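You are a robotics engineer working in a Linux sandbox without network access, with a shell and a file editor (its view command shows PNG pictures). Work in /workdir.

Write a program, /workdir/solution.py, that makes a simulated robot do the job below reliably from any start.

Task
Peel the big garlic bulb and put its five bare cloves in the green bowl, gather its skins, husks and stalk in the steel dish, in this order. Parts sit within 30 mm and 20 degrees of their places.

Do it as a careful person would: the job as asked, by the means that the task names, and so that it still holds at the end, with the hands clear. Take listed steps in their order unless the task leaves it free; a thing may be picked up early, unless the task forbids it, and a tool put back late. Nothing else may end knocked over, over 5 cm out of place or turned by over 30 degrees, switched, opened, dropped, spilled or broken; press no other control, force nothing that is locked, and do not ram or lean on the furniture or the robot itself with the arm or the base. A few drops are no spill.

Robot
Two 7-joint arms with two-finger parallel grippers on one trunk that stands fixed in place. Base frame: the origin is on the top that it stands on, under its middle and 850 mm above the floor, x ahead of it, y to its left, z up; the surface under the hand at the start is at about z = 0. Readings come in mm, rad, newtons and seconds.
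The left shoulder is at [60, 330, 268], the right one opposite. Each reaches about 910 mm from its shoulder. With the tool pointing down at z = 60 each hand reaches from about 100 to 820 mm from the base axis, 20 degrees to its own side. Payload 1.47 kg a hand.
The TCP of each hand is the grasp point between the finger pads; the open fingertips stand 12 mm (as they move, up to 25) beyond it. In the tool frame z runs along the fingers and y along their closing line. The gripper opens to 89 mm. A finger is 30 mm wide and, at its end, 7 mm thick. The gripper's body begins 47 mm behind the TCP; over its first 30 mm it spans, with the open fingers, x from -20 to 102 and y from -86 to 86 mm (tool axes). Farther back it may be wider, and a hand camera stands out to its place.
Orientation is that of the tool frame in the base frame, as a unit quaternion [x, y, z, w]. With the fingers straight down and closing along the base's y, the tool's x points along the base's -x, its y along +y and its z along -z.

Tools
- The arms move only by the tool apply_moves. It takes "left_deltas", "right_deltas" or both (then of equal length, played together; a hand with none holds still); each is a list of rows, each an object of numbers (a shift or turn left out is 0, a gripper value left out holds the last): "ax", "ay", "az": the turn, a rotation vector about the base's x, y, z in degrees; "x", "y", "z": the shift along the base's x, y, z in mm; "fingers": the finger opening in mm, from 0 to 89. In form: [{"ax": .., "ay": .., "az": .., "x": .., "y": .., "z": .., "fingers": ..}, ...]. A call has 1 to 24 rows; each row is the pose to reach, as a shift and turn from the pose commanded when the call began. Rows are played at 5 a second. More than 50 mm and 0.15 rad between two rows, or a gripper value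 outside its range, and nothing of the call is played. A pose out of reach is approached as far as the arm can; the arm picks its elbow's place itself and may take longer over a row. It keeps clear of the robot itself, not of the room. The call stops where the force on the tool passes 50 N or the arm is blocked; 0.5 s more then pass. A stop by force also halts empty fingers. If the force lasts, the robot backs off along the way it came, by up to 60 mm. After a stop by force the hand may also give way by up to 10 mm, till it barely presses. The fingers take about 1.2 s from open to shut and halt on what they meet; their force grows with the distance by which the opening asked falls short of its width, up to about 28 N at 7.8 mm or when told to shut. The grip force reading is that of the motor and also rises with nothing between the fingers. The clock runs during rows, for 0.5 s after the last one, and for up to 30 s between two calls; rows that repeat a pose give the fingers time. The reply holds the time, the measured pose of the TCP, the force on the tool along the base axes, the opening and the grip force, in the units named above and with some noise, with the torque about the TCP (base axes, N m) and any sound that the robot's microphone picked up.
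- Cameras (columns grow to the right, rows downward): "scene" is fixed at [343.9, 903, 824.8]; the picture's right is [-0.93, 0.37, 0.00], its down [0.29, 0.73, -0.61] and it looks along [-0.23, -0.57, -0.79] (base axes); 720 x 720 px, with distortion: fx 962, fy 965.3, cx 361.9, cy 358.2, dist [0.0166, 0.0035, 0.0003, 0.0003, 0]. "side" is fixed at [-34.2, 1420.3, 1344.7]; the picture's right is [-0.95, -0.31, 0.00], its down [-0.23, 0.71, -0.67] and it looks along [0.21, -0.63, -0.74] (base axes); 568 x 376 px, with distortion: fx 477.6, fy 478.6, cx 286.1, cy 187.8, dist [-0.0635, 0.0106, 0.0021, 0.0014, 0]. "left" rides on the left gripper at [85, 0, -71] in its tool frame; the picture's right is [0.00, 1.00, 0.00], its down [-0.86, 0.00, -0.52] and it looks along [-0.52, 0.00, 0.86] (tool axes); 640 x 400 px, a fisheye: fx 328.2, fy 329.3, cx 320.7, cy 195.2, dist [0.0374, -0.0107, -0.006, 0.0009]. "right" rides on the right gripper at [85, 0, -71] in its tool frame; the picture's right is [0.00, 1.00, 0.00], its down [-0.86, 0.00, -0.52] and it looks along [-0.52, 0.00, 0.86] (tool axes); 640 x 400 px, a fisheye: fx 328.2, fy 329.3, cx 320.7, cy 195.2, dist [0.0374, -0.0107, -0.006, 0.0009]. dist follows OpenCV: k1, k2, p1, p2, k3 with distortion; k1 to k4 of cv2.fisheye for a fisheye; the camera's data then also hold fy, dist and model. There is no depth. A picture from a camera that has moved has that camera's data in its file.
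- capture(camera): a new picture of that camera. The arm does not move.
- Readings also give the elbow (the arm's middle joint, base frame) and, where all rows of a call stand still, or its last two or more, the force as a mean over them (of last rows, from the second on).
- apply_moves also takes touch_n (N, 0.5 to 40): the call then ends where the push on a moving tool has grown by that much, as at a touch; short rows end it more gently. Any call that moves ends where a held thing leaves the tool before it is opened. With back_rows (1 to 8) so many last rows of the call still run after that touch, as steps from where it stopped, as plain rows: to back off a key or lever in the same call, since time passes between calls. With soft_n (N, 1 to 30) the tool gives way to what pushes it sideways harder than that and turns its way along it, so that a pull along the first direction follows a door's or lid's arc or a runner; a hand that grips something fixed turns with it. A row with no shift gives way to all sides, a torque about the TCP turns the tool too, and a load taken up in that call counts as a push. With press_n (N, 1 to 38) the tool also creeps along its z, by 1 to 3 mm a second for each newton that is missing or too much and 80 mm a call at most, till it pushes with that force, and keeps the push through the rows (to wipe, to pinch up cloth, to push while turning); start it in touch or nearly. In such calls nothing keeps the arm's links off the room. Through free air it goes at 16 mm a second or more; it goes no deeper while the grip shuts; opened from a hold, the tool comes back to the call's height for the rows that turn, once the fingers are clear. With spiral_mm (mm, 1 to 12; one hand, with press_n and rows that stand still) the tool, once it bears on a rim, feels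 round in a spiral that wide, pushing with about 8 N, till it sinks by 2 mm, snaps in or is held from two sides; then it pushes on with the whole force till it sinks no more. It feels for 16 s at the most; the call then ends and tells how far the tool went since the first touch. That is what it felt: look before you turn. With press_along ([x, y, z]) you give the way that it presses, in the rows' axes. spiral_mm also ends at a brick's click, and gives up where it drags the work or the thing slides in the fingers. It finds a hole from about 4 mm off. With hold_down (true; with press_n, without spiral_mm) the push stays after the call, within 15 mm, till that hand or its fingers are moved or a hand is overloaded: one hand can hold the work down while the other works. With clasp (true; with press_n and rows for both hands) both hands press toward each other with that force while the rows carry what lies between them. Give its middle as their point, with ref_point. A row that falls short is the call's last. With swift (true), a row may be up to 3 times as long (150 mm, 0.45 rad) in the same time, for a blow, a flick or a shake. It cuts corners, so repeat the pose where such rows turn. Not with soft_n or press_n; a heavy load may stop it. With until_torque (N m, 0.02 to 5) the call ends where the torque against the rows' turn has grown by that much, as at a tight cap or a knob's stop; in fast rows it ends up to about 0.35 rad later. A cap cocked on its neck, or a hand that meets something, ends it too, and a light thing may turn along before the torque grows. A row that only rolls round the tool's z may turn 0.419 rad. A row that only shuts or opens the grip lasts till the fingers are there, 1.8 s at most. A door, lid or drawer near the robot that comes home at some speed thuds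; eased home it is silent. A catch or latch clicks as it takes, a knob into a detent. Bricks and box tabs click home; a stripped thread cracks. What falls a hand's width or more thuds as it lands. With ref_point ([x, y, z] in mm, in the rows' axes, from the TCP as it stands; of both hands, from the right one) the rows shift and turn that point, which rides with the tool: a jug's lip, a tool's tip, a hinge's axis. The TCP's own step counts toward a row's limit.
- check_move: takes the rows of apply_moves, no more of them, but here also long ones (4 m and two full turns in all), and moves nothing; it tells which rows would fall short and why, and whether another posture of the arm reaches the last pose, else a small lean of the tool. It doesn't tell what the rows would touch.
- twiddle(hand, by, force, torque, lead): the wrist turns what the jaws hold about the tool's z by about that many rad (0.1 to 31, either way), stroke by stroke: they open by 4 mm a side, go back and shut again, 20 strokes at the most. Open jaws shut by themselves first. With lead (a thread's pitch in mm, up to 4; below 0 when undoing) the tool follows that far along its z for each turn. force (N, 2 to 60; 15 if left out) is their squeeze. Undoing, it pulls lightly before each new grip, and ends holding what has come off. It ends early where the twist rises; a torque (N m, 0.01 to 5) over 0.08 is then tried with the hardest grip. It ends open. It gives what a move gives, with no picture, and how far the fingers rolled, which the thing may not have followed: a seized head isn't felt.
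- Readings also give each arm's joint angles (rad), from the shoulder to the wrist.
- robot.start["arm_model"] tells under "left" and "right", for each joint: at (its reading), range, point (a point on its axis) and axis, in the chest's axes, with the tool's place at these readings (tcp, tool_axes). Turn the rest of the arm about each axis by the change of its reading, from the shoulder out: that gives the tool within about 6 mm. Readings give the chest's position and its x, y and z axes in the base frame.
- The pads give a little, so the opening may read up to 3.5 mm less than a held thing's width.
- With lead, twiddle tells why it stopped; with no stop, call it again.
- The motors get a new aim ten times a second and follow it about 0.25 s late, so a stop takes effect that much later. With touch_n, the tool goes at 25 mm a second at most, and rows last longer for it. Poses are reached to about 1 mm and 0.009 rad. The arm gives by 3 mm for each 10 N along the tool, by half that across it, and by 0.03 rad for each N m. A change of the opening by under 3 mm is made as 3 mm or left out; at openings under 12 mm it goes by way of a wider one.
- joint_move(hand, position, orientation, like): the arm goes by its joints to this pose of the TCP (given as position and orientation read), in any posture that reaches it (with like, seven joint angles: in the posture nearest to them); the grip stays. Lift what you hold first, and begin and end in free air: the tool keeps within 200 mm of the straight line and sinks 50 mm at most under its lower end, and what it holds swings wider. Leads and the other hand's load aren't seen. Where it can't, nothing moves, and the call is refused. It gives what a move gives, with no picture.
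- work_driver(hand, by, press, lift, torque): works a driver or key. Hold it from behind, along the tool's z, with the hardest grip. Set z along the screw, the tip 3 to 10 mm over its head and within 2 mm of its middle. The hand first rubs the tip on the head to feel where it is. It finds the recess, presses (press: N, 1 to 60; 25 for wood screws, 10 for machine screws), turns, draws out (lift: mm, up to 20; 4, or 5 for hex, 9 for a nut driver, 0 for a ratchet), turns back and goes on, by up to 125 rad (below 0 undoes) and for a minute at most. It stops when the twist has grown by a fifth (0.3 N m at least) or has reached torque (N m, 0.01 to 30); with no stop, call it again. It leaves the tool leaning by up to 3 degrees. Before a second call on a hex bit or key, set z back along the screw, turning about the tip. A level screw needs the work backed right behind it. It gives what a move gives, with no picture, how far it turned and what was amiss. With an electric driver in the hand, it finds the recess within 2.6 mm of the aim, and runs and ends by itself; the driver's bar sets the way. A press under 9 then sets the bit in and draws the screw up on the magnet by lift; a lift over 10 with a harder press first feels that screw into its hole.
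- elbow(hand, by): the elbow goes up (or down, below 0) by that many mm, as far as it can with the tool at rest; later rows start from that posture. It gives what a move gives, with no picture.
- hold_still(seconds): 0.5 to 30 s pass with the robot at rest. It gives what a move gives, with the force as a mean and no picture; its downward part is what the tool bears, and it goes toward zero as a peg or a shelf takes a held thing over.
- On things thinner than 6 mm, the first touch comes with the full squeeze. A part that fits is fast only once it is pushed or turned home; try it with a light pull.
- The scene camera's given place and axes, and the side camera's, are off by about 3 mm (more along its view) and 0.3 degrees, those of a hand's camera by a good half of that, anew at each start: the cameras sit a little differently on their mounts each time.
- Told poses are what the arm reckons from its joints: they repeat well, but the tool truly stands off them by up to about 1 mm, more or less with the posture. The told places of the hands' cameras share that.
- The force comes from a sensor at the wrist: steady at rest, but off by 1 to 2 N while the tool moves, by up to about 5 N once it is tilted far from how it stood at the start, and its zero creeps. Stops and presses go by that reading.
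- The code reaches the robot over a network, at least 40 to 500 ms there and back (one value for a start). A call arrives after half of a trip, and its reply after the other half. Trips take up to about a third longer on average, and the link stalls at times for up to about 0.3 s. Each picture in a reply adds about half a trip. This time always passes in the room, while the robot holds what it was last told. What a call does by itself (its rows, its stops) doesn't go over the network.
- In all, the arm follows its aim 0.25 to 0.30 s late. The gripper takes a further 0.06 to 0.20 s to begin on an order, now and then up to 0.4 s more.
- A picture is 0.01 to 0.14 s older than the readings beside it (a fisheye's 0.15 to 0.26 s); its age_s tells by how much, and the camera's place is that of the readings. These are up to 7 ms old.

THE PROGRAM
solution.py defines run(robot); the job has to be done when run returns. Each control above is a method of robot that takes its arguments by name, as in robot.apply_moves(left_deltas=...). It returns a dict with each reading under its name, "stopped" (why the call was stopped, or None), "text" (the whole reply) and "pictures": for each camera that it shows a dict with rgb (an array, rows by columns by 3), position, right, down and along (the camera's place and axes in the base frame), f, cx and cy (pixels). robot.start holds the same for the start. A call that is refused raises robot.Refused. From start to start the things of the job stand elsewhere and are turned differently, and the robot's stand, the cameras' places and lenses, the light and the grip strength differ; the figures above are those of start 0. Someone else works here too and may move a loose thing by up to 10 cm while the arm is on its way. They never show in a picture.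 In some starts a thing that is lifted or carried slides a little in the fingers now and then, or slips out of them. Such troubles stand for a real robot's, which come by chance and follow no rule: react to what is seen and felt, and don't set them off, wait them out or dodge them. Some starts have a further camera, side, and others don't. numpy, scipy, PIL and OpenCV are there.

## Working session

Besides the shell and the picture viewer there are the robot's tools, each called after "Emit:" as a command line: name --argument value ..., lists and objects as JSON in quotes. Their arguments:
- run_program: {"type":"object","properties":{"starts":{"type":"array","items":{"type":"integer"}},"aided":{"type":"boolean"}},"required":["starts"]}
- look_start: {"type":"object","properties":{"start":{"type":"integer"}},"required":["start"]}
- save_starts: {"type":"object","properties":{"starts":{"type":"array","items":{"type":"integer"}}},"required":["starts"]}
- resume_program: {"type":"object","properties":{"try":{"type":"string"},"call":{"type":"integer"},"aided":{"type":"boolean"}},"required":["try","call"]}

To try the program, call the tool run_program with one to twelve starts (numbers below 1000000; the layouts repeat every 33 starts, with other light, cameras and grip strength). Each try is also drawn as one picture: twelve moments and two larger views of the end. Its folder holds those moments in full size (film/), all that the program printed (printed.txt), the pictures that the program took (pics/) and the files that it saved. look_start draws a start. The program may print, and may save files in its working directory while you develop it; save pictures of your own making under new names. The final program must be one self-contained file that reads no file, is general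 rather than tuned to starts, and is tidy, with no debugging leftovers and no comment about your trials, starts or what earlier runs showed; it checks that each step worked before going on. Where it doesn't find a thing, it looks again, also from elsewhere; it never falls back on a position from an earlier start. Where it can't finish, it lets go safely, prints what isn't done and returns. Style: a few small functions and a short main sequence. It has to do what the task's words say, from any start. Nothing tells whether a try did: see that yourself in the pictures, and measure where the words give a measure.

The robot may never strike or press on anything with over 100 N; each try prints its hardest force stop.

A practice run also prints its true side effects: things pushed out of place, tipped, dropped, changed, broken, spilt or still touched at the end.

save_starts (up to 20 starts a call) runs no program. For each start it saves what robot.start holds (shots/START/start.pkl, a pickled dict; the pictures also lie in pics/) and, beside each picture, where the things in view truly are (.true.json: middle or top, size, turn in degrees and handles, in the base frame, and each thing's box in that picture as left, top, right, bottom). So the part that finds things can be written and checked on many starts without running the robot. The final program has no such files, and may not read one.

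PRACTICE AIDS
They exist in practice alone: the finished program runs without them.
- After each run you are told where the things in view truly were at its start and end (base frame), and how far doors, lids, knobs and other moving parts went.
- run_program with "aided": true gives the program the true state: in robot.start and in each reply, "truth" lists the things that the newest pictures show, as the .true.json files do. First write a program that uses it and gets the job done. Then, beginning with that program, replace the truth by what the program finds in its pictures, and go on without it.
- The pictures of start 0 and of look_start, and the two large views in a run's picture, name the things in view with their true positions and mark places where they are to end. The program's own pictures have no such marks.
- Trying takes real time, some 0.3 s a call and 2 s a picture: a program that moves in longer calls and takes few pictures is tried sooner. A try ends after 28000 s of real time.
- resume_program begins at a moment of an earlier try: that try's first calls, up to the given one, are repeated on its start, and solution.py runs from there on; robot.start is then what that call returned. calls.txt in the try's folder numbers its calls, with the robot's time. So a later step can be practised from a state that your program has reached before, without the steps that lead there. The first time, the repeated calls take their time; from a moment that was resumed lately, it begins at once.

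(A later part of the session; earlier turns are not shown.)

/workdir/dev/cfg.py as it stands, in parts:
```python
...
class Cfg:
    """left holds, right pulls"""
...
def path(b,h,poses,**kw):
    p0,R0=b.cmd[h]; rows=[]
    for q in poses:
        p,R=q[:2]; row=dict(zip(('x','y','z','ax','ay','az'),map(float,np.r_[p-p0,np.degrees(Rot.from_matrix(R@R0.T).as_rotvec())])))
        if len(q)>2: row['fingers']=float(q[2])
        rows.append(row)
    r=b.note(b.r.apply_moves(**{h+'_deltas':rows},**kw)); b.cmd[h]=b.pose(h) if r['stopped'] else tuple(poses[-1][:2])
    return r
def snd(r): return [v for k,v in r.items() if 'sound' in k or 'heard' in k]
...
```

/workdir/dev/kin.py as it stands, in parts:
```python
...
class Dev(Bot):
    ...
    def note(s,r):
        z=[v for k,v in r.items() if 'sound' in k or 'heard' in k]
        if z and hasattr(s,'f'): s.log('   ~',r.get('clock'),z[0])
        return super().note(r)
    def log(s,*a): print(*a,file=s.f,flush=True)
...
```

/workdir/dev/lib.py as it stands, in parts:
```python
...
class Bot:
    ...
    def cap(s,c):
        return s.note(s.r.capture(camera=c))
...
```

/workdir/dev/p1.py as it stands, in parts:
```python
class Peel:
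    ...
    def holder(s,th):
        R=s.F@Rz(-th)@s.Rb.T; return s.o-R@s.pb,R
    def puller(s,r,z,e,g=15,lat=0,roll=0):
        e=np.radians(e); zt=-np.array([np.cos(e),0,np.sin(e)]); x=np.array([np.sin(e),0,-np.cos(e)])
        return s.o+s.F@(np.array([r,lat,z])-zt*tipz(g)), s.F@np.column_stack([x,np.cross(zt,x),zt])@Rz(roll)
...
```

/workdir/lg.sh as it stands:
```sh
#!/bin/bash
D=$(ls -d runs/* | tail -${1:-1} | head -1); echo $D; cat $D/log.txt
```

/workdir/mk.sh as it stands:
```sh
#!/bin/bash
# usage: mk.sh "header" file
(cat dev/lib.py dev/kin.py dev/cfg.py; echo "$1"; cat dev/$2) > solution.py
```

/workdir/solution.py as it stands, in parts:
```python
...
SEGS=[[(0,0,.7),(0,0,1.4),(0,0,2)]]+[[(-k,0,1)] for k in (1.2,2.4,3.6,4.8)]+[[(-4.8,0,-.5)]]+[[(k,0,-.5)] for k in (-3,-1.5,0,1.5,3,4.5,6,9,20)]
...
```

```bash
cd /workdir && ./lg.sh; grep -v '^index\|^go ' runs/033_start9/log.txt | cut -c1-260 | head -40
```

```text
runs/049_start9
   ~ 118.8 pop
(0, 0, 2) d   0.1   0.4   1.0 | w   0.0  -0.1  -0.1 | F   0.6   0.1  -1.5 | M  0.01 -0.08 -0.05
(-1.2, 0, 1) d   0.1   0.6   0.9 | w  -0.1  -0.1   0.0 | F   1.6  -0.7  -0.3 | M -0.01 -0.06 -0.03
(-2.4, 0, 1) d  -1.0   0.9   0.8 | w   0.0  -0.1  -0.1 | F   2.1  -0.4  -0.1 | M -0.00 -0.09 -0.02
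(-3.6, 0, 1) d  -2.3   0.7   0.5 | w   0.0  -0.1  -0.1 | F   2.3  -0.2  -0.1 | M  0.01 -0.09 -0.03
(-4.8, 0, 1) d  -3.3   0.8   0.4 | w   0.0  -0.1  -0.1 | F   2.7  -0.3  -0.2 | M  0.02 -0.06 -0.07
(-4.8, 0, -0.5) d  -3.1   1.1   0.2 | w   0.0   0.0   0.0 | F   2.2  -0.4   1.4 | M -0.01 -0.03 -0.03
(-3, 0, -0.5) d  -2.9   0.7   0.4 | w   0.1   0.0  -0.1 | F   0.8   0.3   1.6 | M  0.03  0.06 -0.05
(-1.5, 0, -0.5) d  -2.1   0.5  -0.1 | w  -0.1   0.2  -0.0 | F  -1.2   0.0   2.8 | M  0.00  0.09  0.00
(0, 0, -0.5) d  -1.0   1.0  -0.3 | w   0.0   0.4  -0.1 | F  -1.9  -0.4   2.6 | M  0.00  0.08 -0.01
(1.5, 0, -0.5) d  -0.4   1.0  -0.3 | w   0.0   0.3  -0.1 | F  -2.5  -0.0   2.4 | M  0.01  0.05 -0.03
(3, 0, -0.5) d   0.2   0.9  -0.2 | w   0.0   0.3  -0.1 | F  -3.3   0.3   1.9 | M  0.01  0.05 -0.04
   ~ 129.5 pop
(4.5, 0, -0.5) d   5.8   1.0  -1.5 | w  -0.1   0.1  -0.2 | F  -0.1  -0.2   0.1 | M  0.01  0.01 -0.02
(6, 0, -0.5) d   6.9   0.9  -0.6 | w  -0.1   0.2  -0.0 | F  -0.4  -0.1   0.2 | M -0.00 -0.02  0.01
(9, 0, -0.5) d   9.3   1.2  -1.0 | w  -0.1   0.2  -0.0 | F  -0.4  -0.0   0.0 | M  0.01  0.00 -0.02
(20, 0, -0.5) d  20.4   0.5  -1.4 | w  -0.1   0.2  -0.0 | F  -0.2  -0.1  -0.0 | M  0.01  0.04 -0.04
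    cl 31,0,24 t25 y180 | cl 2,15,26 t26 y180 | cl -18,-11,27 t26 y180 | hu 34,0,37 t26 y180 | hu 3,16,38 t26 y180 | hu -18,13,39 t26 y180 | hu -18,-13,39 t26 y180 | st -2,0,52 t26 y180
work l t 17.0 p [370.7, 54.8, 114.4] e [0.7, 0.6, 0.2] F [-0.3, 0.0, -0.1] M [0.06, -0.02, 0.03] gap 10.1 gf 28.0 [1.918, -0.693, -1.494, 2.747, 0.279, 0.157, -3.081]  
== shell 0 piv 0.7  skin:0,180 husk:23,87,155,226,311 clove:
   ~ 26.3 pop
   ~ 27.5 snap
   ~ 32.1 pop
gap 18.9 F[-0.1 -0.6  0.1] o1.8[-2.  -0.1  0.8] n0[1.6 1.3 0.7] n1[1.8 0.7 1.3] n2[3.4 0.6 1. ] o1.8[-1.2  1.   2.1] n3[ 1.4 -0.1  1.8] n4[0.6 1.8 1.1] n5[4.  1.  0.7] o1.8[-0.6  1.6  1.8] o3.2[-2.3  1.5  2.5] o1.8[-1.7  1.7  2. ] False
   ~ 45.6 pop, pop
   after  skin:0,T husk:23,87,155,229,306 clove:
   touch z 30.4
== shell 180 piv 3.0  skin:352,T husk:17,90,162,231,302 clove:231
gap 0.0 F[ 0.4  0.1 -0.2] EMPTY
== shell 18 piv 1.1  skin:7,T husk:27,88,146,224,311 clove:
   ~ 78.6 pop, pop, pop, pop, pop, pop
gap 0.0 F[-3.6  3.  -4.7] EMPTY
== shell 90 piv 4.3  skin:T,T husk:5,90,161,T,T clove:3,165,T,T
gap 8.8 F[-0.1  0.6  0.1] n0[-0.4  0.8  0.1] n1[ 1.3  0.8 -0.4] n2[ 1.6  0.7 -0.4] n3[ 0.8 -0.5 -0.6] n4[-0.2  1.4  0.2] n5[ 2.3  0.6 -0.3] o1.8[-1.3  0.9  1.1] o1.8[-1.8  0.1  1.6] o1.8[-1.4  0.5  1.3] o1.8[-0.8  0.4  1. ] o3.2[-2.3  0.3  1.5] False
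   ~ 112.3 pop
   after  skin:T,T husk:10,H,144,T,T clove:11,144,T,T
   touch z 60.4
== shell 162 piv 4.4  skin:T,T husk:8,T,144,T,T clove:T,T
   ~ 130.2 pop
gap 8.4 F[-0.   0.1  0.1] o1.8[-1.6  0.5  1.9] n0[0.7 0.8 1.8] n1[1.3 1.2 1.6] n2[1.2 0.3 1.9] n3[ 0.2 -0.5  2.2] n4[-0.8  1.5  2.4] n5[1.2 0.8 2.1] o1.8[-1.5  0.8  2.3] o1.8[-1.8  0.9  2.5] o1.8[-1.7  1.   2.5] False
   ~ 148.6 pop
   after  skin:T,T husk:12,T,H,T,T clove:14,T,T
   touch z 61.0
== shell 234 piv 2.2  skin:T,T husk:16,T,T,T,T clove:18,T,T
gap 0.0 F[ 0.1 -0.1  0.2] EMPTY
== shell 306 piv 1.3  skin:T,T husk:17,T,T,T,T clove:18,T,T
gap 0.0 F[-0.1  0.   0. ] EMPTY
 skin:T,T husk:10,T,T,T,T clove:T,T
end l t 186.8 p [370.7, 54.7, 113.9] e [1.0, 0.5, -0.2] F [-0.2, 0.1, 0.1] M [0.03, -0.02, 0.02] gap 9.7 gf 28.4 [1.473, -0.147, -0.951, 2.644, 1.354, 0.552, 2.155]  
end r t 186.8 p [370.7, -23.6, 141.3] e [0.7, 0.2, 0.3] F [0.6, 0.8, -1.7] M [0.02, 0.08, 0.04] gap 14.1 gf 0.1 [0.236, -0.129, 0.428, 2.539, 0.934, 0.581, 1.477]  
```

```bash
cd /workdir && ls runs/026_start9; ls -la --time-style=full-iso dev/e[5-9].py dev/e1[0-3].py runs/026_start9/log.txt runs/023_start9/log.txt runs/025_start9/log.txt| cut -c30-; cat dev/e10.py; tail -5 runs/026_start9/log.txt | cut -c1-300
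```

```text
calls.txt
film
film.png
log.txt
pics
printed.txt
solution.py
 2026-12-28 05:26:40.239053146 +0000 dev/e10.py
 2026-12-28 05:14:21.083053146 +0000 dev/e11.py
 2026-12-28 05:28:17.079053146 +0000 dev/e12.py
 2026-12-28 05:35:51.131053146 +0000 dev/e13.py
 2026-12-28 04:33:22.775053146 +0000 dev/e5.py
 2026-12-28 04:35:53.367053146 +0000 dev/e6.py
 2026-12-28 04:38:09.447053146 +0000 dev/e7.py
 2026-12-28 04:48:25.438308127 +0000 dev/e8.py
 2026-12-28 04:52:38.235053146 +0000 dev/e9.py
 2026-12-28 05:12:00.027053146 +0000 runs/023_start9/log.txt
 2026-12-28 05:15:47.647053146 +0000 runs/025_start9/log.txt
 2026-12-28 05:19:18.267053146 +0000 runs/026_start9/log.txt
def run(robot):
    b=Dev(robot); C=Cfg(b)
    b.cmd['left']=C.holder(0); P=b.cmd['right']=C.puller(25.5,49)
    C.F0={'right':([0.7,0.8,-1.5],[0,0.09,0.03]),'left':([0.2,0.4,-0.2],[-0.01,0.03,-0.02])}
    for a in(2,4,6,8):
        path(b,'right',[swing(C,P,a,(3,40))]); lg(C,a)
    for d in(2,4,6,10):
        path(b,'right',[swing(C,P,a,(3,40),(d,0,-min(d/5,2)))]); lg(C,'r%d'%d)
    path(b,'right',[swing(C,P,a,(3,40),(d,0,-2)) for d in(14,20,30)]); lg(C)
    b.cap('left'); C.st()
 r F[-0.1, 0.1, -0.2] M[0.0, 0.02, 0.02] l F[0.7, -0.2, 0.4] M[0.03, 0.09, 0.01] 8.8  
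10
 r F[-0.2, 0.2, 0.0] M[-0.0, -0.02, 0.04] l F[0.4, -0.3, 0.2] M[0.05, 0.05, 0.01] 8.8  
[]
    cl r144 a46 z-67 t85 | cl r14 a4 z27 t30 | cl r17 a70 z26 t30 | cl r18 a-143 z26 t30 | hu r152 a44 z-73 t85 | hu r50 a0 z38 t32 | hu r18 a70 z39 t30 | hu r21 a138 z39 t30 | hu r20 a-143 z39 t30 | sk r144 a43 z-70 t85 | sk r107 a4 z-71 t85 | st r2 a138 z52 t30
```

```bash
cd /workdir && for r in 023 024 026 028; do echo "#### $r"; sed -n '/^def run/,$p' runs/${r}_start9/solution.py; done; grep -v '^go' runs/025_start9/log.txt | cut -c1-150 | awk 'NR%2==0' | head -40
```

```text
#### 023
def run(robot):
    b=Dev(robot); C=Cfg(b)
    b.cmd['left']=C.holder(0); b.cmd['right']=C.puller(25.5,49)
    C.F0={'right':([0.7,0.8,-1.5],[0,0.09,0.03]),'left':([0.2,0.4,-0.2],[-0.01,0.03,-0.02])}
    a=np.radians(ANG)
    for d in[1,2,3,4,5,6,7,8,10]:
        b.log(d); C.pull([C.puller(25.5+d*np.cos(a),49+d*np.sin(a))],stop=False); b.cap('left')
    b.move('right',*C.puller(50,49+10*np.sin(a)),step=5,hold=2);b.log(snd(b.last));b.cap('left');b.cap('right')
    C.st()
ANG=0
#### 024
def run(robot):
    b=Dev(robot); C=Cfg(b)
    b.cmd['left']=C.holder(0); b.cmd['right']=C.puller(25.5,49)
    C.F0={'right':([0.7,0.8,-1.5],[0,0.09,0.03]),'left':([0.2,0.4,-0.2],[-0.01,0.03,-0.02])}
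    a=np.radians(ANG)
    for d in[1,2,3,4,5,6,7,8,10]:
        b.log(d); C.pull([C.puller(25.5+d*np.cos(a),49+d*np.sin(a))],stop=False)
    b.move('right',*C.puller(50,49+10*np.sin(a)),step=5,hold=2);b.log(snd(b.last));b.cap('left');b.cap('right')
    C.st()
ANG=-20
#### 026
def run(robot):
    b=Dev(robot); C=Cfg(b)
    b.cmd['left']=C.holder(18)
    C.index(90)
    b.move('right',*C.puller(30,63,15),g=13,step=15); b.move('right',*C.puller(11,58,15),step=5,hold=1); C.zero(); b.brief('at','right',1); b.cap('right')
    r=b.grip('right',0); b.brief('grip','right'); C.pull([b.cmd['right']]); b.cap('right')
    for d in[.7,1.4,2.1,2.8,3.5,4.2,5,6,7,8,10]:
        b.log(d); C.pull([C.puller(11+d,58,15)],stop=False)
    b.move('right',*C.puller(45,58,15),step=5,hold=2);b.log(snd(b.last));b.cap('left');b.cap('right')
    C.st()
#### 028
def run(robot):
    b=Dev(robot); C=Cfg(b)
    b.cmd['left']=C.holder(0); b.cmd['right']=C.puller(25.5,49)
    C.F0={'right':([0.7,0.8,-1.5],[0,0.09,0.03]),'left':([0.2,0.4,-0.2],[-0.01,0.03,-0.02])}
    lg(C,'start')
    n=0
    for th in(1,2,3,4,5,6,7,8,10,12):
        path(b,'left',[C.holder(th)]*3)
        if lg(C,th) or n: n+=1
        if n>3: break
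    for d in(2,4,6,10):
        path(b,'right',[C.puller(25.5+d,49-min(d/5,2))]*3); lg(C,'r%d'%d)
    path(b,'right',[C.puller(25.5+d,47) for d in(14,20,30)]); lg(C)
    b.cap('left'); C.st()
touch r t 60.1 p [459.9, -109.7, 67.3] e [0.0, 0.0, 0.0] F [0.6, 0.6, -1.2] M [0.01, 0.09, 0.03] gap 18.9 gf 28.0  stopped in row 14 (right hand): the
index 180 l t 69.0 p [360.6, 38.8, 112.6] e [0.6, 0.0, 0.4] F [0.1, 0.0, -0.5] M [0.0, 0.02, -0.02] gap 10.1 gf 28.0 [1.299, -0.12, -0.625, 2.618, 0.8
pull []
    cl 464,-133,14 y-90 t85 | cl 375,-10,51 y90 t30 | hu 465,-145,14 y-90 t85 | hu 345,6,55 y90 t30 | hu 354,-7,63 y90 t30 | hu 376,-5,62 y90 t30 | hu
index 126 l t 90.9 p [360.8, 39.2, 112.3] e [0.8, 0.4, 0.1] F [0.0, 0.0, -0.4] M [0.01, -0.01, -0.01] gap 10.1 gf 27.5 [1.203, -0.11, -0.536, 2.613, 0
index 90 l t 96.3 p [360.6, 38.8, 112.5] e [0.6, 0.0, 0.3] F [-0.5, 0.2, -0.3] M [0.0, -0.07, 0.03] gap 10.1 gf 28.4 [1.147, -0.108, -0.473, 2.616, 0.
index 54 l t 101.7 p [360.8, 38.8, 112.8] e [0.8, 0.0, 0.6] F [-0.3, 0.0, -0.6] M [0.0, -0.04, 0.02] gap 10.1 gf 28.5 [1.091, -0.106, -0.419, 2.615, 0
index 18 l t 107.1 p [360.6, 38.7, 112.2] e [0.6, -0.1, -0.0] F [0.0, 0.1, -0.5] M [0.0, -0.01, -0.01] gap 10.1 gf 27.9 [1.04, -0.105, -0.363, 2.616, 
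```

```bash
cd /workdir && for r in 018 023 024 027 028; do echo "#### $r"; sed -n '30,37p' runs/${r}_start9/calls.txt | tr '\n' ';'; echo; done; sed -n '/^def run/,$p' runs/027_start9/solution.py; sed -n '/^def run/,$p' runs/018_start9/solution.py; for r in 018 019 020 021 022; do echo "## $r"; grep -v '^go' runs/${r}_start9/log.txt | cut -c1-140 | head -12; done
```

```text
#### 018
30 47.4 s apply_moves;31 48.8 s apply_moves;32 50.1 s apply_moves;33 51.5 s apply_moves;34 51.7 s capture;35 53.2 s apply_moves;36 54.6 s apply_moves;37 56.0 s apply_moves;
#### 023
30 47.4 s apply_moves;31 48.8 s apply_moves;32 50.1 s apply_moves;33 51.5 s apply_moves;34 51.7 s capture;35 53.2 s apply_moves;36 53.5 s capture;37 55.0 s apply_moves;
#### 024
30 47.4 s apply_moves;31 48.8 s apply_moves;32 50.1 s apply_moves;33 51.5 s apply_moves;34 51.7 s capture;35 53.2 s apply_moves;36 54.6 s apply_moves;37 56.0 s apply_moves;
#### 027
30 47.4 s apply_moves;31 48.8 s apply_moves;32 50.1 s apply_moves;33 51.5 s apply_moves;34 52.7 s apply_moves;35 53.7 s apply_moves;36 54.6 s apply_moves;37 55.6 s apply_moves;
#### 028
30 47.4 s apply_moves;31 48.8 s apply_moves;32 50.1 s apply_moves;33 51.5 s apply_moves;34 52.9 s apply_moves;35 54.3 s apply_moves;36 55.6 s apply_moves;37 57.0 s apply_moves;
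def run(robot):
    b=Dev(robot); C=Cfg(b)
    b.cmd['left']=C.holder(0); b.cmd['right']=C.puller(25.5,49)
    C.F0={'right':([0.7,0.8,-1.5],[0,0.09,0.03]),'left':([0.2,0.4,-0.2],[-0.01,0.03,-0.02])}
    def lg(r): b.log(np.round(C.F.T@(r['right_position']-C.puller(25.5,49)[0]),1),np.round(C.F.T@(r['left_position']-C.holder(0)[0]),1),np.round(C.F.T@(np.array(r['right_contact_force'])-C.F0['right'][0]),1),snd(r))
    lg(robot.start) if 'right_position' in robot.start else 0
    lg(path(b,'right',[C.puller(25.5+d,49-d/4) for d in(1,2)]))
    lg(path(b,'right',[C.puller(25.5+d,49-d/4) for d in(3,)]))
    lg(path(b,'right',[C.puller(25.5+d,49-d/4) for d in(4,)]))
    lg(path(b,'right',[C.puller(25.5+d,49-d/4) for d in(6,)]))
    lg(path(b,'right',[C.puller(25.5+d,47) for d in(8,12,20,30)]))
    b.cap('left'); C.st()
def run(robot):
    b=Dev(robot); C=Cfg(b)
    b.cmd['left']=C.holder(0); b.cmd['right']=C.puller(23,47)
    b.move('right',*C.puller(25.5,49),step=5,hold=1); C.zero()
    b.grip('right',23); C.pull([b.cmd['right']])
    r=b.grip('right',0); b.log('grip',snd(r)); C.pull([b.cmd['right']]); b.cap('right'); C.st()
    for i in range(1,12):
        C.pull([C.puller(25.5,49+0.5*i)])
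        if snd(b.last): break
    z=49+0.5*i
    b.cap('right'); C.st()
    C.pull([C.puller(25.5+4*i,z) for i in range(1,7)],stop=False); b.cap('right'); C.st()
## 018
 r F[0.2, -0.1, -0.0] M[0.0, 0.02, 0.0] l F[0.0, -0.3, 0.1] M[0.04, 0.01, 0.0] 23.1  
grip []
 r F[0.1, 0.4, 0.0] M[-0.01, 0.02, -0.0] l F[-0.0, -0.9, 0.1] M[0.05, -0.01, -0.02] 18.9  
    hu r18 a23 z38 t30 | hu r16 a86 z38 t30 | hu r17 a155 z38 t30 | hu r20 a-130 z38 t30 | hu r20 a-48 z38 t30 | sk r16 a0 z32 t30 | sk r15 
 r F[0.3, 0.5, 0.1] M[-0.01, 0.03, -0.0] l F[-0.2, -1.0, -0.1] M[0.06, -0.02, -0.01] 18.9  
 r F[0.1, 0.6, -0.1] M[-0.02, -0.02, -0.01] l F[0.4, -1.1, 1.3] M[0.03, -0.07, -0.02] 18.9  
 r F[0.3, 1.0, -0.5] M[0.0, -0.02, -0.07] l F[0.1, -1.5, 0.9] M[-0.03, -0.01, -0.01] 18.9 ['pop'] 
    hu r17 a20 z38 t30 | hu r16 a89 z39 t30 | hu r17 a155 z38 t30 | hu r20 a-130 z38 t30 | hu r20 a-49 z38 t30 | sk r17 a-3 z33 t31 | sk r15
 r F[-2.9, 0.6, -0.0] M[-0.0, 0.15, -0.02] l F[2.6, -0.7, -0.8] M[-0.03, -0.22, -0.01] 18.9 ['pop'] 
 r F[0.1, 0.1, -0.2] M[-0.02, 0.04, 0.02] l F[0.4, -0.1, -0.2] M[0.0, 0.06, 0.0] 18.9 ['snap'] 
 r F[-0.2, 0.0, -0.3] M[-0.01, 0.03, -0.0] l F[-0.0, -0.3, -0.1] M[0.03, 0.0, -0.01] 18.9  
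 r F[0.0, 0.3, 0.0] M[-0.03, 0.01, 0.04] l F[0.0, -0.4, 0.0] M[0.04, 0.0, -0.0] 18.9  
## 019
 r F[-1.9, 0.4, 0.7] M[0.02, 0.1, -0.03] l F[1.6, -0.4, -1.4] M[-0.05, -0.08, -0.01] 18.9  
 r F[-2.8, 0.5, 1.6] M[0.02, 0.14, -0.04] l F[3.1, -0.5, -2.2] M[-0.05, -0.04, -0.02] 18.9  
 r F[-3.6, 0.1, 2.8] M[0.0, 0.15, -0.01] l F[3.5, -0.3, -3.7] M[0.01, -0.08, 0.0] 18.9 ['snap'] 
 r F[-4.6, 0.3, 2.8] M[0.0, 0.15, 0.01] l F[4.3, -0.8, -3.2] M[0.08, -0.17, -0.0] 18.9 ['pop'] 
 r F[-0.6, 0.0, -0.0] M[0.0, -0.03, 0.0] l F[0.2, -0.2, -0.5] M[0.04, 0.02, -0.01] 18.9 ['pop, snap'] 
 r F[-0.2, 0.3, -0.1] M[-0.02, 0.02, 0.05] l F[0.6, -0.1, -0.4] M[0.02, 0.07, -0.01] 18.9  
 r F[-0.2, 0.3, -0.3] M[-0.02, 0.03, 0.05] l F[0.2, -0.1, -0.2] M[0.02, 0.02, -0.01] 18.9  
 r F[-0.4, 0.0, -0.0] M[-0.0, -0.02, 0.01] l F[0.3, 0.0, -0.4] M[0.0, 0.03, -0.01] 18.9  
 r F[-0.2, -0.3, 0.0] M[0.02, -0.02, -0.04] l F[0.4, -0.3, -0.0] M[0.05, 0.05, -0.01] 18.9  
 r F[-0.3, -0.1, 0.1] M[0.01, -0.02, -0.0] l F[0.2, -0.1, -0.6] M[0.02, 0.02, -0.01] 18.9  
 r F[-0.3, 0.1, -0.1] M[-0.01, 0.0, 0.03] l F[0.4, -0.3, -0.6] M[0.04, 0.05, -0.01] 18.9  
    hu r34 a12 z37 t29 | hu r17 a155 z38 t30 | hu r20 a-130 z38 t30 | hu r20 a-49 z38 t30 | sk r33 a0 z31 t29 | sk r15 a180 z31 t30 | st r0 
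## 020
z 50.5
 r F[-1.5, 0.6, -0.8] M[0.02, 0.08, -0.05] l F[1.5, -0.9, -0.2] M[-0.04, -0.09, -0.01] 18.9 ['pop'] 
    hu r18 a19 z38 t30 | hu r16 a86 z38 t31 | hu r17 a155 z38 t30 | hu r19 a-127 z38 t30 | hu r21 a-47 z39 t30 | sk r18 a-3 z33 t30 | sk r15
z 51.0
 r F[-1.2, 0.3, -0.6] M[0.02, 0.05, -0.05] l F[1.2, -0.6, -0.5] M[-0.01, -0.03, -0.0] 18.9  
z 51.5
 r F[-1.1, 0.3, -1.5] M[0.01, 0.01, -0.05] l F[1.5, -0.6, 0.6] M[-0.02, -0.02, -0.01] 18.9  
z 52.0
 r F[-1.3, 0.3, -2.3] M[0.01, -0.01, -0.06] l F[1.6, -1.0, 1.6] M[0.03, -0.04, -0.01] 18.9  
z 52.5
 r F[-1.2, 0.7, -3.0] M[0.06, -0.05, -0.06] l F[1.4, -0.8, 2.2] M[-0.1, -0.03, -0.01] 18.9 ['pop'] 
    hu r19 a19 z39 t28 | hu r16 a87 z39 t32 | hu r16 a154 z39 t30 | hu r19 a-129 z39 t30 | hu r20 a-48 z39 t31 | sk r18 a-3 z34 t31 | sk r15
## 021
0 1
 r F[-0.1, 0.8, 0.0] M[0.01, -0.04, -0.02] l F[-0.1, -1.0, -0.3] M[0.01, 0.02, -0.0] 18.9 ['pop, pop, pop'] 
0 1.5
 r F[-0.1, 0.8, -0.0] M[0.01, -0.04, -0.0] l F[-0.1, -0.9, -0.0] M[-0.0, 0.03, -0.01] 18.9  
1.5 1.5
 r F[-1.4, 0.6, -0.0] M[0.02, 0.02, -0.04] l F[1.2, -1.0, -0.2] M[0.01, -0.06, -0.0] 18.9 ['snap'] 
3 1.5
 r F[-2.5, 0.6, -0.1] M[0.01, 0.09, -0.0] l F[2.7, -0.8, -0.5] M[0.01, -0.1, -0.0] 18.9  
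4.5 1.5
 r F[-3.6, 0.3, 0.1] M[0.03, 0.1, -0.04] l F[3.9, -0.9, -0.5] M[0.03, -0.21, -0.01] 18.9 ['pop'] 
6 1.5
 r F[0.1, 0.0, 0.3] M[-0.01, -0.02, 0.01] l F[0.2, -0.1, -0.6] M[0.01, 0.04, 0.0] 18.9  
## 022
1
 r F[-0.2, 0.4, 0.0] M[0.01, 0.02, -0.02] l F[0.2, -1.1, -0.2] M[0.08, 0.0, -0.01] 18.9 ['pop'] 
2
 r F[-0.4, 0.5, -0.8] M[0.0, -0.04, -0.01] l F[0.1, -0.8, 0.6] M[0.03, -0.03, -0.01] 18.9  
3
 r F[-2.4, 0.4, -0.2] M[-0.01, 0.0, -0.03] l F[2.2, -0.9, 0.1] M[0.04, -0.13, -0.0] 18.9 ['snap'] 
4
 r F[-2.4, 0.6, -1.4] M[-0.02, -0.05, -0.01] l F[1.9, -1.0, 1.0] M[0.06, -0.15, 0.0] 18.9  
5
 r F[-3.0, 0.2, -0.2] M[0.02, 0.08, -0.02] l F[3.4, -0.5, 0.3] M[-0.0, -0.13, -0.01] 18.9 ['pop, pop, pop, pop'] 
6
 r F[-3.5, 0.5, -0.1] M[0.01, 0.07, -0.0] l F[3.7, -0.7, -0.2] M[0.03, -0.21, -0.01] 18.9  
```

```bash
cd /workdir && cat > dev/e21.py <<'EOF'
def L(C,tag):
    b=C.b; r=b.last; B=C.F.T; t=str(tag)
    e=B@(np.array(r[C.P+'_position'])-C.p0[C.P]); h=B@(np.array(r[C.H+'_position'])-C.p0[C.H])
    F=(B@(r[C.P+'_contact_force']-C.Z[C.P][0])-B@(r[C.H+'_contact_force']-C.Z[C.H][0]))/2
    M=B@(r[C.P+'_moment']-C.Z[C.P][1])
    f=lambda v,n=1:' '.join('%5.*f'%(n,x) for x in v)
    b.log('%-6s d %s | F %s | M %s'%(t,f(e-h),f(F),f(M,2))); return F
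def Z(C):
    r=C.b.note(C.b.r.hold_still(seconds=1)); C.Z={h:(np.array(r[h+'_contact_force']),np.array(r[h+'_moment'])) for h in(C.H,C.P)}
    C.p0={h:np.array(r[h+'_position']) for h in(C.H,C.P)}; C.R0=C.b.pose(C.P)[1]
def near(s,cams=('left',)):
    out={}
    for c in cams:
        s.b.cap(c)
        for x in s.b.rawtruth:
            if 'garlic' in x['name'] and 'board' not in x['name']:
                d=s.F.T@(np.array(x['centre'])-s.o)
                if np.linalg.norm(d)<100: out[tuple(x['centre'])]='%s %.0f,%.0f,%.0f t%d y%d'%(x['name'].split()[-1][:2],*d,x['tilt'],x['yaw'])
    s.b.log('    '+' | '.join(sorted(out.values())))
def strip(C,pose,UPF,DOWN,MAXU):
    b=C.b; d=np.zeros(3)
    def go():
        r=path(b,'right',[(pose[0]+C.F@d,pose[1])]); return L(C,'%4.1f %4.1f'%(d[0],d[2])),str(snd(r))
    for k in range(8):
        d[2]+=1.1 if k==0 else 0.7; F,s=go()
        if F[2]<-UPF: break
    for k in range(8):
        if F[2]>DOWN-1: break
        d[2]-=np.clip((DOWN-F[2])*0.8,1,4); F,s=go()
    for k in range(14):
        d[0]+=2; d[2]-=np.clip((DOWN-F[2])*0.8,-2,2); F,s=go()
        if np.linalg.norm(F)<1.5 or F[0]<-MAXU: break
    if np.linalg.norm(F)<1.5: d[0]+=15; go()
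def run(robot):
    b=Dev(robot); C=Cfg(b); C.H='left'; C.P='right'
    if WHAT=='skin':
        b.cmd['left']=C.holder(0); pose=b.cmd['right']=C.puller(25.5,49)
        C.Z={'right':(np.array([0.7,0.8,-1.5]),np.array([0,0.09,0.03])),'left':(np.array([0.2,0.4,-0.2]),np.array([-0.01,0.03,-0.02]))}
    else:
        C.Z={'left': (np.array([-0.1,  0.1,  0.1]), np.array([ 0.05, -0.01,  0.  ])), 'right': (np.array([ 1. ,  1.1, -2.1]), np.array([0.11, 0.11, 0.09]))}
        pose=b.cmd['right']=C.puller(11,58,15,lat=1.5)
    C.p0={h:b.pose(h)[0] for h in('left','right')}
    strip(C,pose,*ARGS); near(C,('left','right'))
EOF
./mk.sh "WHAT='skin';ARGS=(1.8,10,13)" e21.py
```

```text
(no output)
```

Emit:
resume_program --try "runs/018_start9" --call 33 --aided true

```text
start 9: the program ran to its end; ended at 74 s after 24 calls; force stops 0; side effects: big garlic is still touched; big skin is still touched; picture: runs/050_start9/film.png
truly, at the start (base frame, mm): bowl middle [217.0, -211.0, 34.0], turned -115.0 degrees; steel dish middle [254.0, 211.0, 30.0], turned 60.0 degrees; purple garlic husk middle [239.0, -25.0, 38.0], turned -78.0 degrees; purple garlic husk middle [245.0, -8.0, 38.0], turned -78.0 degrees; purple garlic husk middle [233.0, 6.0, 38.0], turned -78.0 degrees; purple garlic husk middle [212.0, -2.0, 38.0], turned -78.0 degrees; purple garlic husk middle [217.0, -27.0, 38.0], turned -78.0 degrees; big garlic skin middle [232.0, -27.0, 32.0], turned -78.0 degrees; big garlic skin middle [226.0, 4.0, 32.0], turned -78.0 degrees; big garlic stalk middle [229.0, -11.0, 52.0], turned -78.0 degrees; little garlic board middle [229.0, -11.0, 4.0], turned -78.0 degrees
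truly, at the end (base frame, mm): bowl middle [217.0, -211.0, 34.0], turned -115.0 degrees; big garlic clove middle [365.0, -23.0, 57.0], turned -90.0 degrees; big garlic clove middle [365.0, 2.0, 41.0], turned -91.0 degrees; steel dish middle [254.0, 211.0, 30.0], turned 60.0 degrees; purple garlic husk middle [366.0, -17.0, 69.0], turned -87.0 degrees; purple garlic husk middle [375.0, -3.0, 60.0], turned -88.0 degrees; purple garlic husk middle [366.0, 9.0, 51.0], turned -91.0 degrees; purple garlic husk middle [344.0, 7.0, 52.0], turned -91.0 degrees; purple garlic husk middle [343.0, -14.0, 67.0], turned -90.0 degrees; big garlic skin middle [358.0, -21.0, 63.0], turned -90.0 degrees; big garlic skin middle [360.0, 31.0, 14.0], turned -89.0 degrees; big garlic stalk middle [358.0, 4.0, 71.0], turned -91.0 degrees; little garlic board middle [229.0, -11.0, 4.0], turned -78.0 degrees
```

```bash
cd /workdir && ./lg.sh; ./mk.sh "WHAT='husk';ARGS=(1.4,12,14)" e21.py
```

```text
runs/050_start9
   ~ 52.5 pop
 0.0  1.1 d   0.2  -0.5   0.3 | F   0.1   0.9  -0.6 | M  0.02 -0.04 -0.05
   ~ 53.5 snap
 0.0  1.8 d   0.6  -0.3   0.1 | F  -0.4   1.0  -1.4 | M  0.01 -0.08 -0.05
   ~ 54.4 pop, pop, pop, pop, pop
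 0.0  2.5 d   0.3   0.6   1.9 | F  -0.3   0.3   0.7 | M  0.04 -0.01 -0.03
 0.0  3.2 d   0.6  -0.2   2.8 | F  -1.2   0.9  -0.0 | M  0.03  0.02 -0.01
 0.0  3.9 d   0.6  -0.1   2.9 | F  -1.3   0.9  -0.8 | M  0.01  0.00 -0.02
 0.0  4.6 d   0.6  -0.1   3.1 | F  -1.2   0.6  -0.9 | M  0.02  0.00 -0.05
 0.0  5.3 d   1.1   0.1   3.3 | F  -1.1   0.6  -1.6 | M  0.02 -0.03 -0.05
 0.0  6.0 d   0.6  -0.4   3.6 | F  -0.9   1.5  -3.0 | M  0.04 -0.10 -0.08
 0.0  2.0 d   0.5  -0.4   2.9 | F  -0.9   0.3   0.6 | M  0.04  0.06 -0.03
   ~ 61.2 snap
 0.0 -2.0 d   0.9   0.3   0.8 | F  -1.1  -0.4   3.8 | M -0.01  0.18  0.01
 0.0 -6.0 d   0.7   0.6  -0.5 | F  -1.1  -1.3   6.9 | M -0.02  0.21  0.04
 0.0 -8.5 d   0.4   0.9  -0.8 | F  -1.1  -1.1   8.4 | M -0.01  0.28  0.05
 0.0 -9.7 d   0.2   0.8  -1.0 | F  -1.3  -1.2   9.4 | M -0.03  0.28  0.10
 2.0 -10.2 d   0.6   1.0  -1.0 | F  -2.9  -1.6  10.4 | M -0.03  0.31  0.07
 4.0 -9.9 d   1.2   0.7  -1.1 | F  -4.8  -0.8   9.8 | M -0.02  0.33  0.03
 6.0 -10.1 d   1.7   0.7  -0.9 | F  -6.4  -0.7  10.4 | M -0.04  0.28  0.09
 8.0 -9.8 d   2.0   0.7  -1.1 | F  -7.2  -0.8  10.2 | M -0.04  0.37  0.08
10.0 -9.6 d   2.6   0.6  -0.9 | F  -8.8  -0.3  10.1 | M -0.04  0.34  0.07
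12.0 -9.5 d   2.8   0.8  -0.8 | F -10.0  -0.0  10.9 | M -0.04  0.31  0.07
14.0 -8.8 d   3.6   0.7  -0.4 | F -11.4   0.7   9.9 | M -0.02  0.33  0.02
16.0 -8.9 d   3.7   0.8  -0.6 | F -12.5   0.4  10.4 | M  0.02  0.37  0.01
18.0 -8.6 d   5.0   0.5  -0.8 | F -13.7   0.6  10.0 | M  0.03  0.39 -0.01
    cl -4,5,24 t32 y-91 | cl 26,5,25 t30 y-90 | hu -3,-16,36 t32 y-91 | hu -5,6,36 t32 y-91 | hu 10,15,37 t32 y-88 | hu 23,-17,38 t31 y-90 | hu 27,6,38 t29 y-87 | hu 28,6,38 t29 y-87 | sk -42,0,15 t85 y-89 | sk 27,-2,31 t28 y-90 | st 10,-2,51 t32 y-91
```

Emit:
resume_program --try "runs/035_start9" --call 84 --aided true

```text
start 9: the program ran to its end; ended at 137 s after 21 calls; force stops 0; side effects: big garlic is still touched; big husk is still touched; picture: runs/051_start9/film.png
truly, at the start (base frame, mm): bowl middle [217.0, -211.0, 34.0], turned -115.0 degrees; steel dish middle [254.0, 211.0, 30.0], turned 60.0 degrees; purple garlic husk middle [239.0, -25.0, 38.0], turned -78.0 degrees; purple garlic husk middle [245.0, -8.0, 38.0], turned -78.0 degrees; purple garlic husk middle [233.0, 6.0, 38.0], turned -78.0 degrees; purple garlic husk middle [212.0, -2.0, 38.0], turned -78.0 degrees; purple garlic husk middle [217.0, -27.0, 38.0], turned -78.0 degrees; big garlic skin middle [232.0, -27.0, 32.0], turned -78.0 degrees; big garlic skin middle [226.0, 4.0, 32.0], turned -78.0 degrees; big garlic stalk middle [229.0, -11.0, 52.0], turned -78.0 degrees; little garlic board middle [229.0, -11.0, 4.0], turned -78.0 degrees
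truly, at the end (base frame, mm): bowl middle [217.0, -211.0, 34.0], turned -115.0 degrees; big garlic clove middle [464.0, -133.0, 14.0], turned -90.0 degrees; big garlic clove middle [358.0, -26.0, 57.0], turned 179.0 degrees; big garlic clove middle [373.0, -19.0, 52.0], turned 179.0 degrees; big garlic clove middle [347.0, -2.0, 41.0], turned 179.0 degrees; steel dish middle [254.0, 211.0, 30.0], turned 60.0 degrees; purple garlic husk middle [465.0, -145.0, 14.0], turned -90.0 degrees; purple garlic husk middle [358.0, -21.0, 68.0], turned 179.0 degrees; purple garlic husk middle [374.0, -13.0, 62.0], turned 179.0 degrees; purple garlic husk middle [372.0, 5.0, 50.0], turned 179.0 degrees; purple garlic husk middle [346.0, 6.0, 50.0], turned 179.0 degrees; big garlic skin middle [458.0, -139.0, 14.0], turned -90.0 degrees; big garlic skin middle [368.0, -141.0, 14.0], turned 90.0 degrees; big garlic stalk middle [359.0, 1.0, 70.0], turned 179.0 degrees; little garlic board middle [229.0, -11.0, 4.0], turned -78.0 degrees
```

```bash
cd /workdir && ./lg.sh
```

```text
runs/051_start9
   ~ 118.4 pop
 0.0  1.1 d  -0.2  -0.1   0.8 | F   0.7   0.4  -0.6 | M -0.00 -0.01  0.01
 0.0  1.8 d   0.3   0.0   0.9 | F   1.2   0.1  -0.5 | M -0.01 -0.05 -0.03
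 0.0  2.5 d   0.3  -0.1   1.1 | F   0.4   0.1  -1.5 | M -0.00 -0.05 -0.02
 0.0 -1.5 d   0.5   0.3   0.6 | F   0.7  -0.8   2.7 | M -0.02  0.03 -0.05
 0.0 -5.5 d  -0.2   0.6   0.1 | F   0.2  -1.0   6.5 | M -0.02  0.12 -0.04
   ~ 123.2 snap
 0.0 -9.5 d  -1.3   0.7  -1.7 | F  -0.8  -1.8   8.7 | M -0.03  0.21  0.01
 0.0 -12.1 d  -1.1   1.1  -1.7 | F  -0.7  -2.1  11.2 | M -0.02  0.28  0.02
 2.0 -12.7 d  -0.8   0.9  -2.2 | F  -1.7  -1.9  11.4 | M -0.01  0.27  0.00
 4.0 -13.2 d  -0.1   1.5  -2.2 | F  -3.4  -1.9  12.3 | M  0.01  0.29 -0.03
 6.0 -13.0 d   0.3   1.0  -2.0 | F  -5.0  -1.8  11.9 | M -0.00  0.28 -0.01
 8.0 -13.0 d   1.0   1.0  -2.3 | F  -6.2  -1.4  11.6 | M -0.00  0.26  0.01
10.0 -13.3 d   1.4   1.3  -2.1 | F  -7.3  -1.6  11.9 | M -0.01  0.29  0.00
12.0 -13.4 d   1.7   1.2  -1.8 | F  -8.3  -1.5  12.0 | M  0.02  0.31 -0.03
14.0 -13.4 d   2.7   0.8  -2.6 | F -10.3  -0.9  12.3 | M -0.00  0.30 -0.02
16.0 -13.1 d   3.4   0.9  -2.3 | F -11.1  -0.4  12.2 | M  0.02  0.23 -0.01
18.0 -12.9 d   3.7   0.9  -1.9 | F -12.4  -0.2  12.0 | M  0.00  0.22  0.00
20.0 -12.9 d   5.3   0.7  -1.8 | F -13.4  -0.1  12.4 | M  0.01  0.23 -0.00
22.0 -12.6 d   6.4   0.6  -1.6 | F -13.6  -0.3  12.4 | M  0.02  0.24 -0.03
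24.0 -12.3 d   8.2   0.4  -1.4 | F -14.0  -0.2  12.7 | M  0.02  0.22 -0.02
    cl -0,-13,22 t34 y179 | cl 20,13,23 t34 y179 | cl 29,-2,23 t30 y179 | hu -2,12,33 t34 y179 | hu -3,-14,33 t34 y179 | hu 20,14,34 t34 y179 | hu 30,-2,35 t27 y178 | st 12,-1,48 t34 y179
```

```bash
cd /workdir && sed -n '78,88p' runs/026_start9/calls.txt | tr '\n' ';'; cat > dev/e22.py <<'EOF'
def run(robot):
    b=Dev(robot); C=Cfg(b); C.H='left'; C.P='right'
    C.Z={'left': (np.array([-0.1,  0.1,  0.1]), np.array([ 0.05, -0.01,  0.  ])), 'right': (np.array([ .8 ,  1.2, -2.0]), np.array([0.1, 0.09, 0.06]))}
    pose=b.cmd['right']=C.puller(11,58,15,lat=LAT)
    C.p0={h:b.pose(h)[0] for h in('left','right')}
    for seg in SEGS:
        r=path(b,'right',[(pose[0]+C.F@np.array(d,float),pose[1]) for d in seg]); L(C,seg[-1])
    near(C,('right',))
EOF
sed -n '1,/^def run/p' dev/e21.py | sed '$d' > dev/xl.py; cat > mk.sh <<'EOF'
#!/bin/bash
(cat dev/lib.py dev/kin.py dev/cfg.py dev/xl.py; echo "$1"; cat dev/$2) > solution.py
EOF
./mk.sh "LAT=0;SEGS=[[d] for d in [(0,0,0),(2,0,0),(2,0,-1.2),(2,0,-2.4),(2,0,0),(2,1.5,0),(2,3,0),(2,0,0),(2,0,1.2),(2,0,2.4),(2,0,0),(4,0,0)]]" e22.py
```

```text
78 109.6 s apply_moves;79 110.8 s apply_moves;80 112.0 s apply_moves;81 113.7 s apply_moves;82 115.1 s hold_still;83 115.3 s capture;84 117.0 s apply_moves;85 118.4 s apply_moves;86 118.6 s capture;87 120.1 s apply_moves;88 121.5 s apply_moves;
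```

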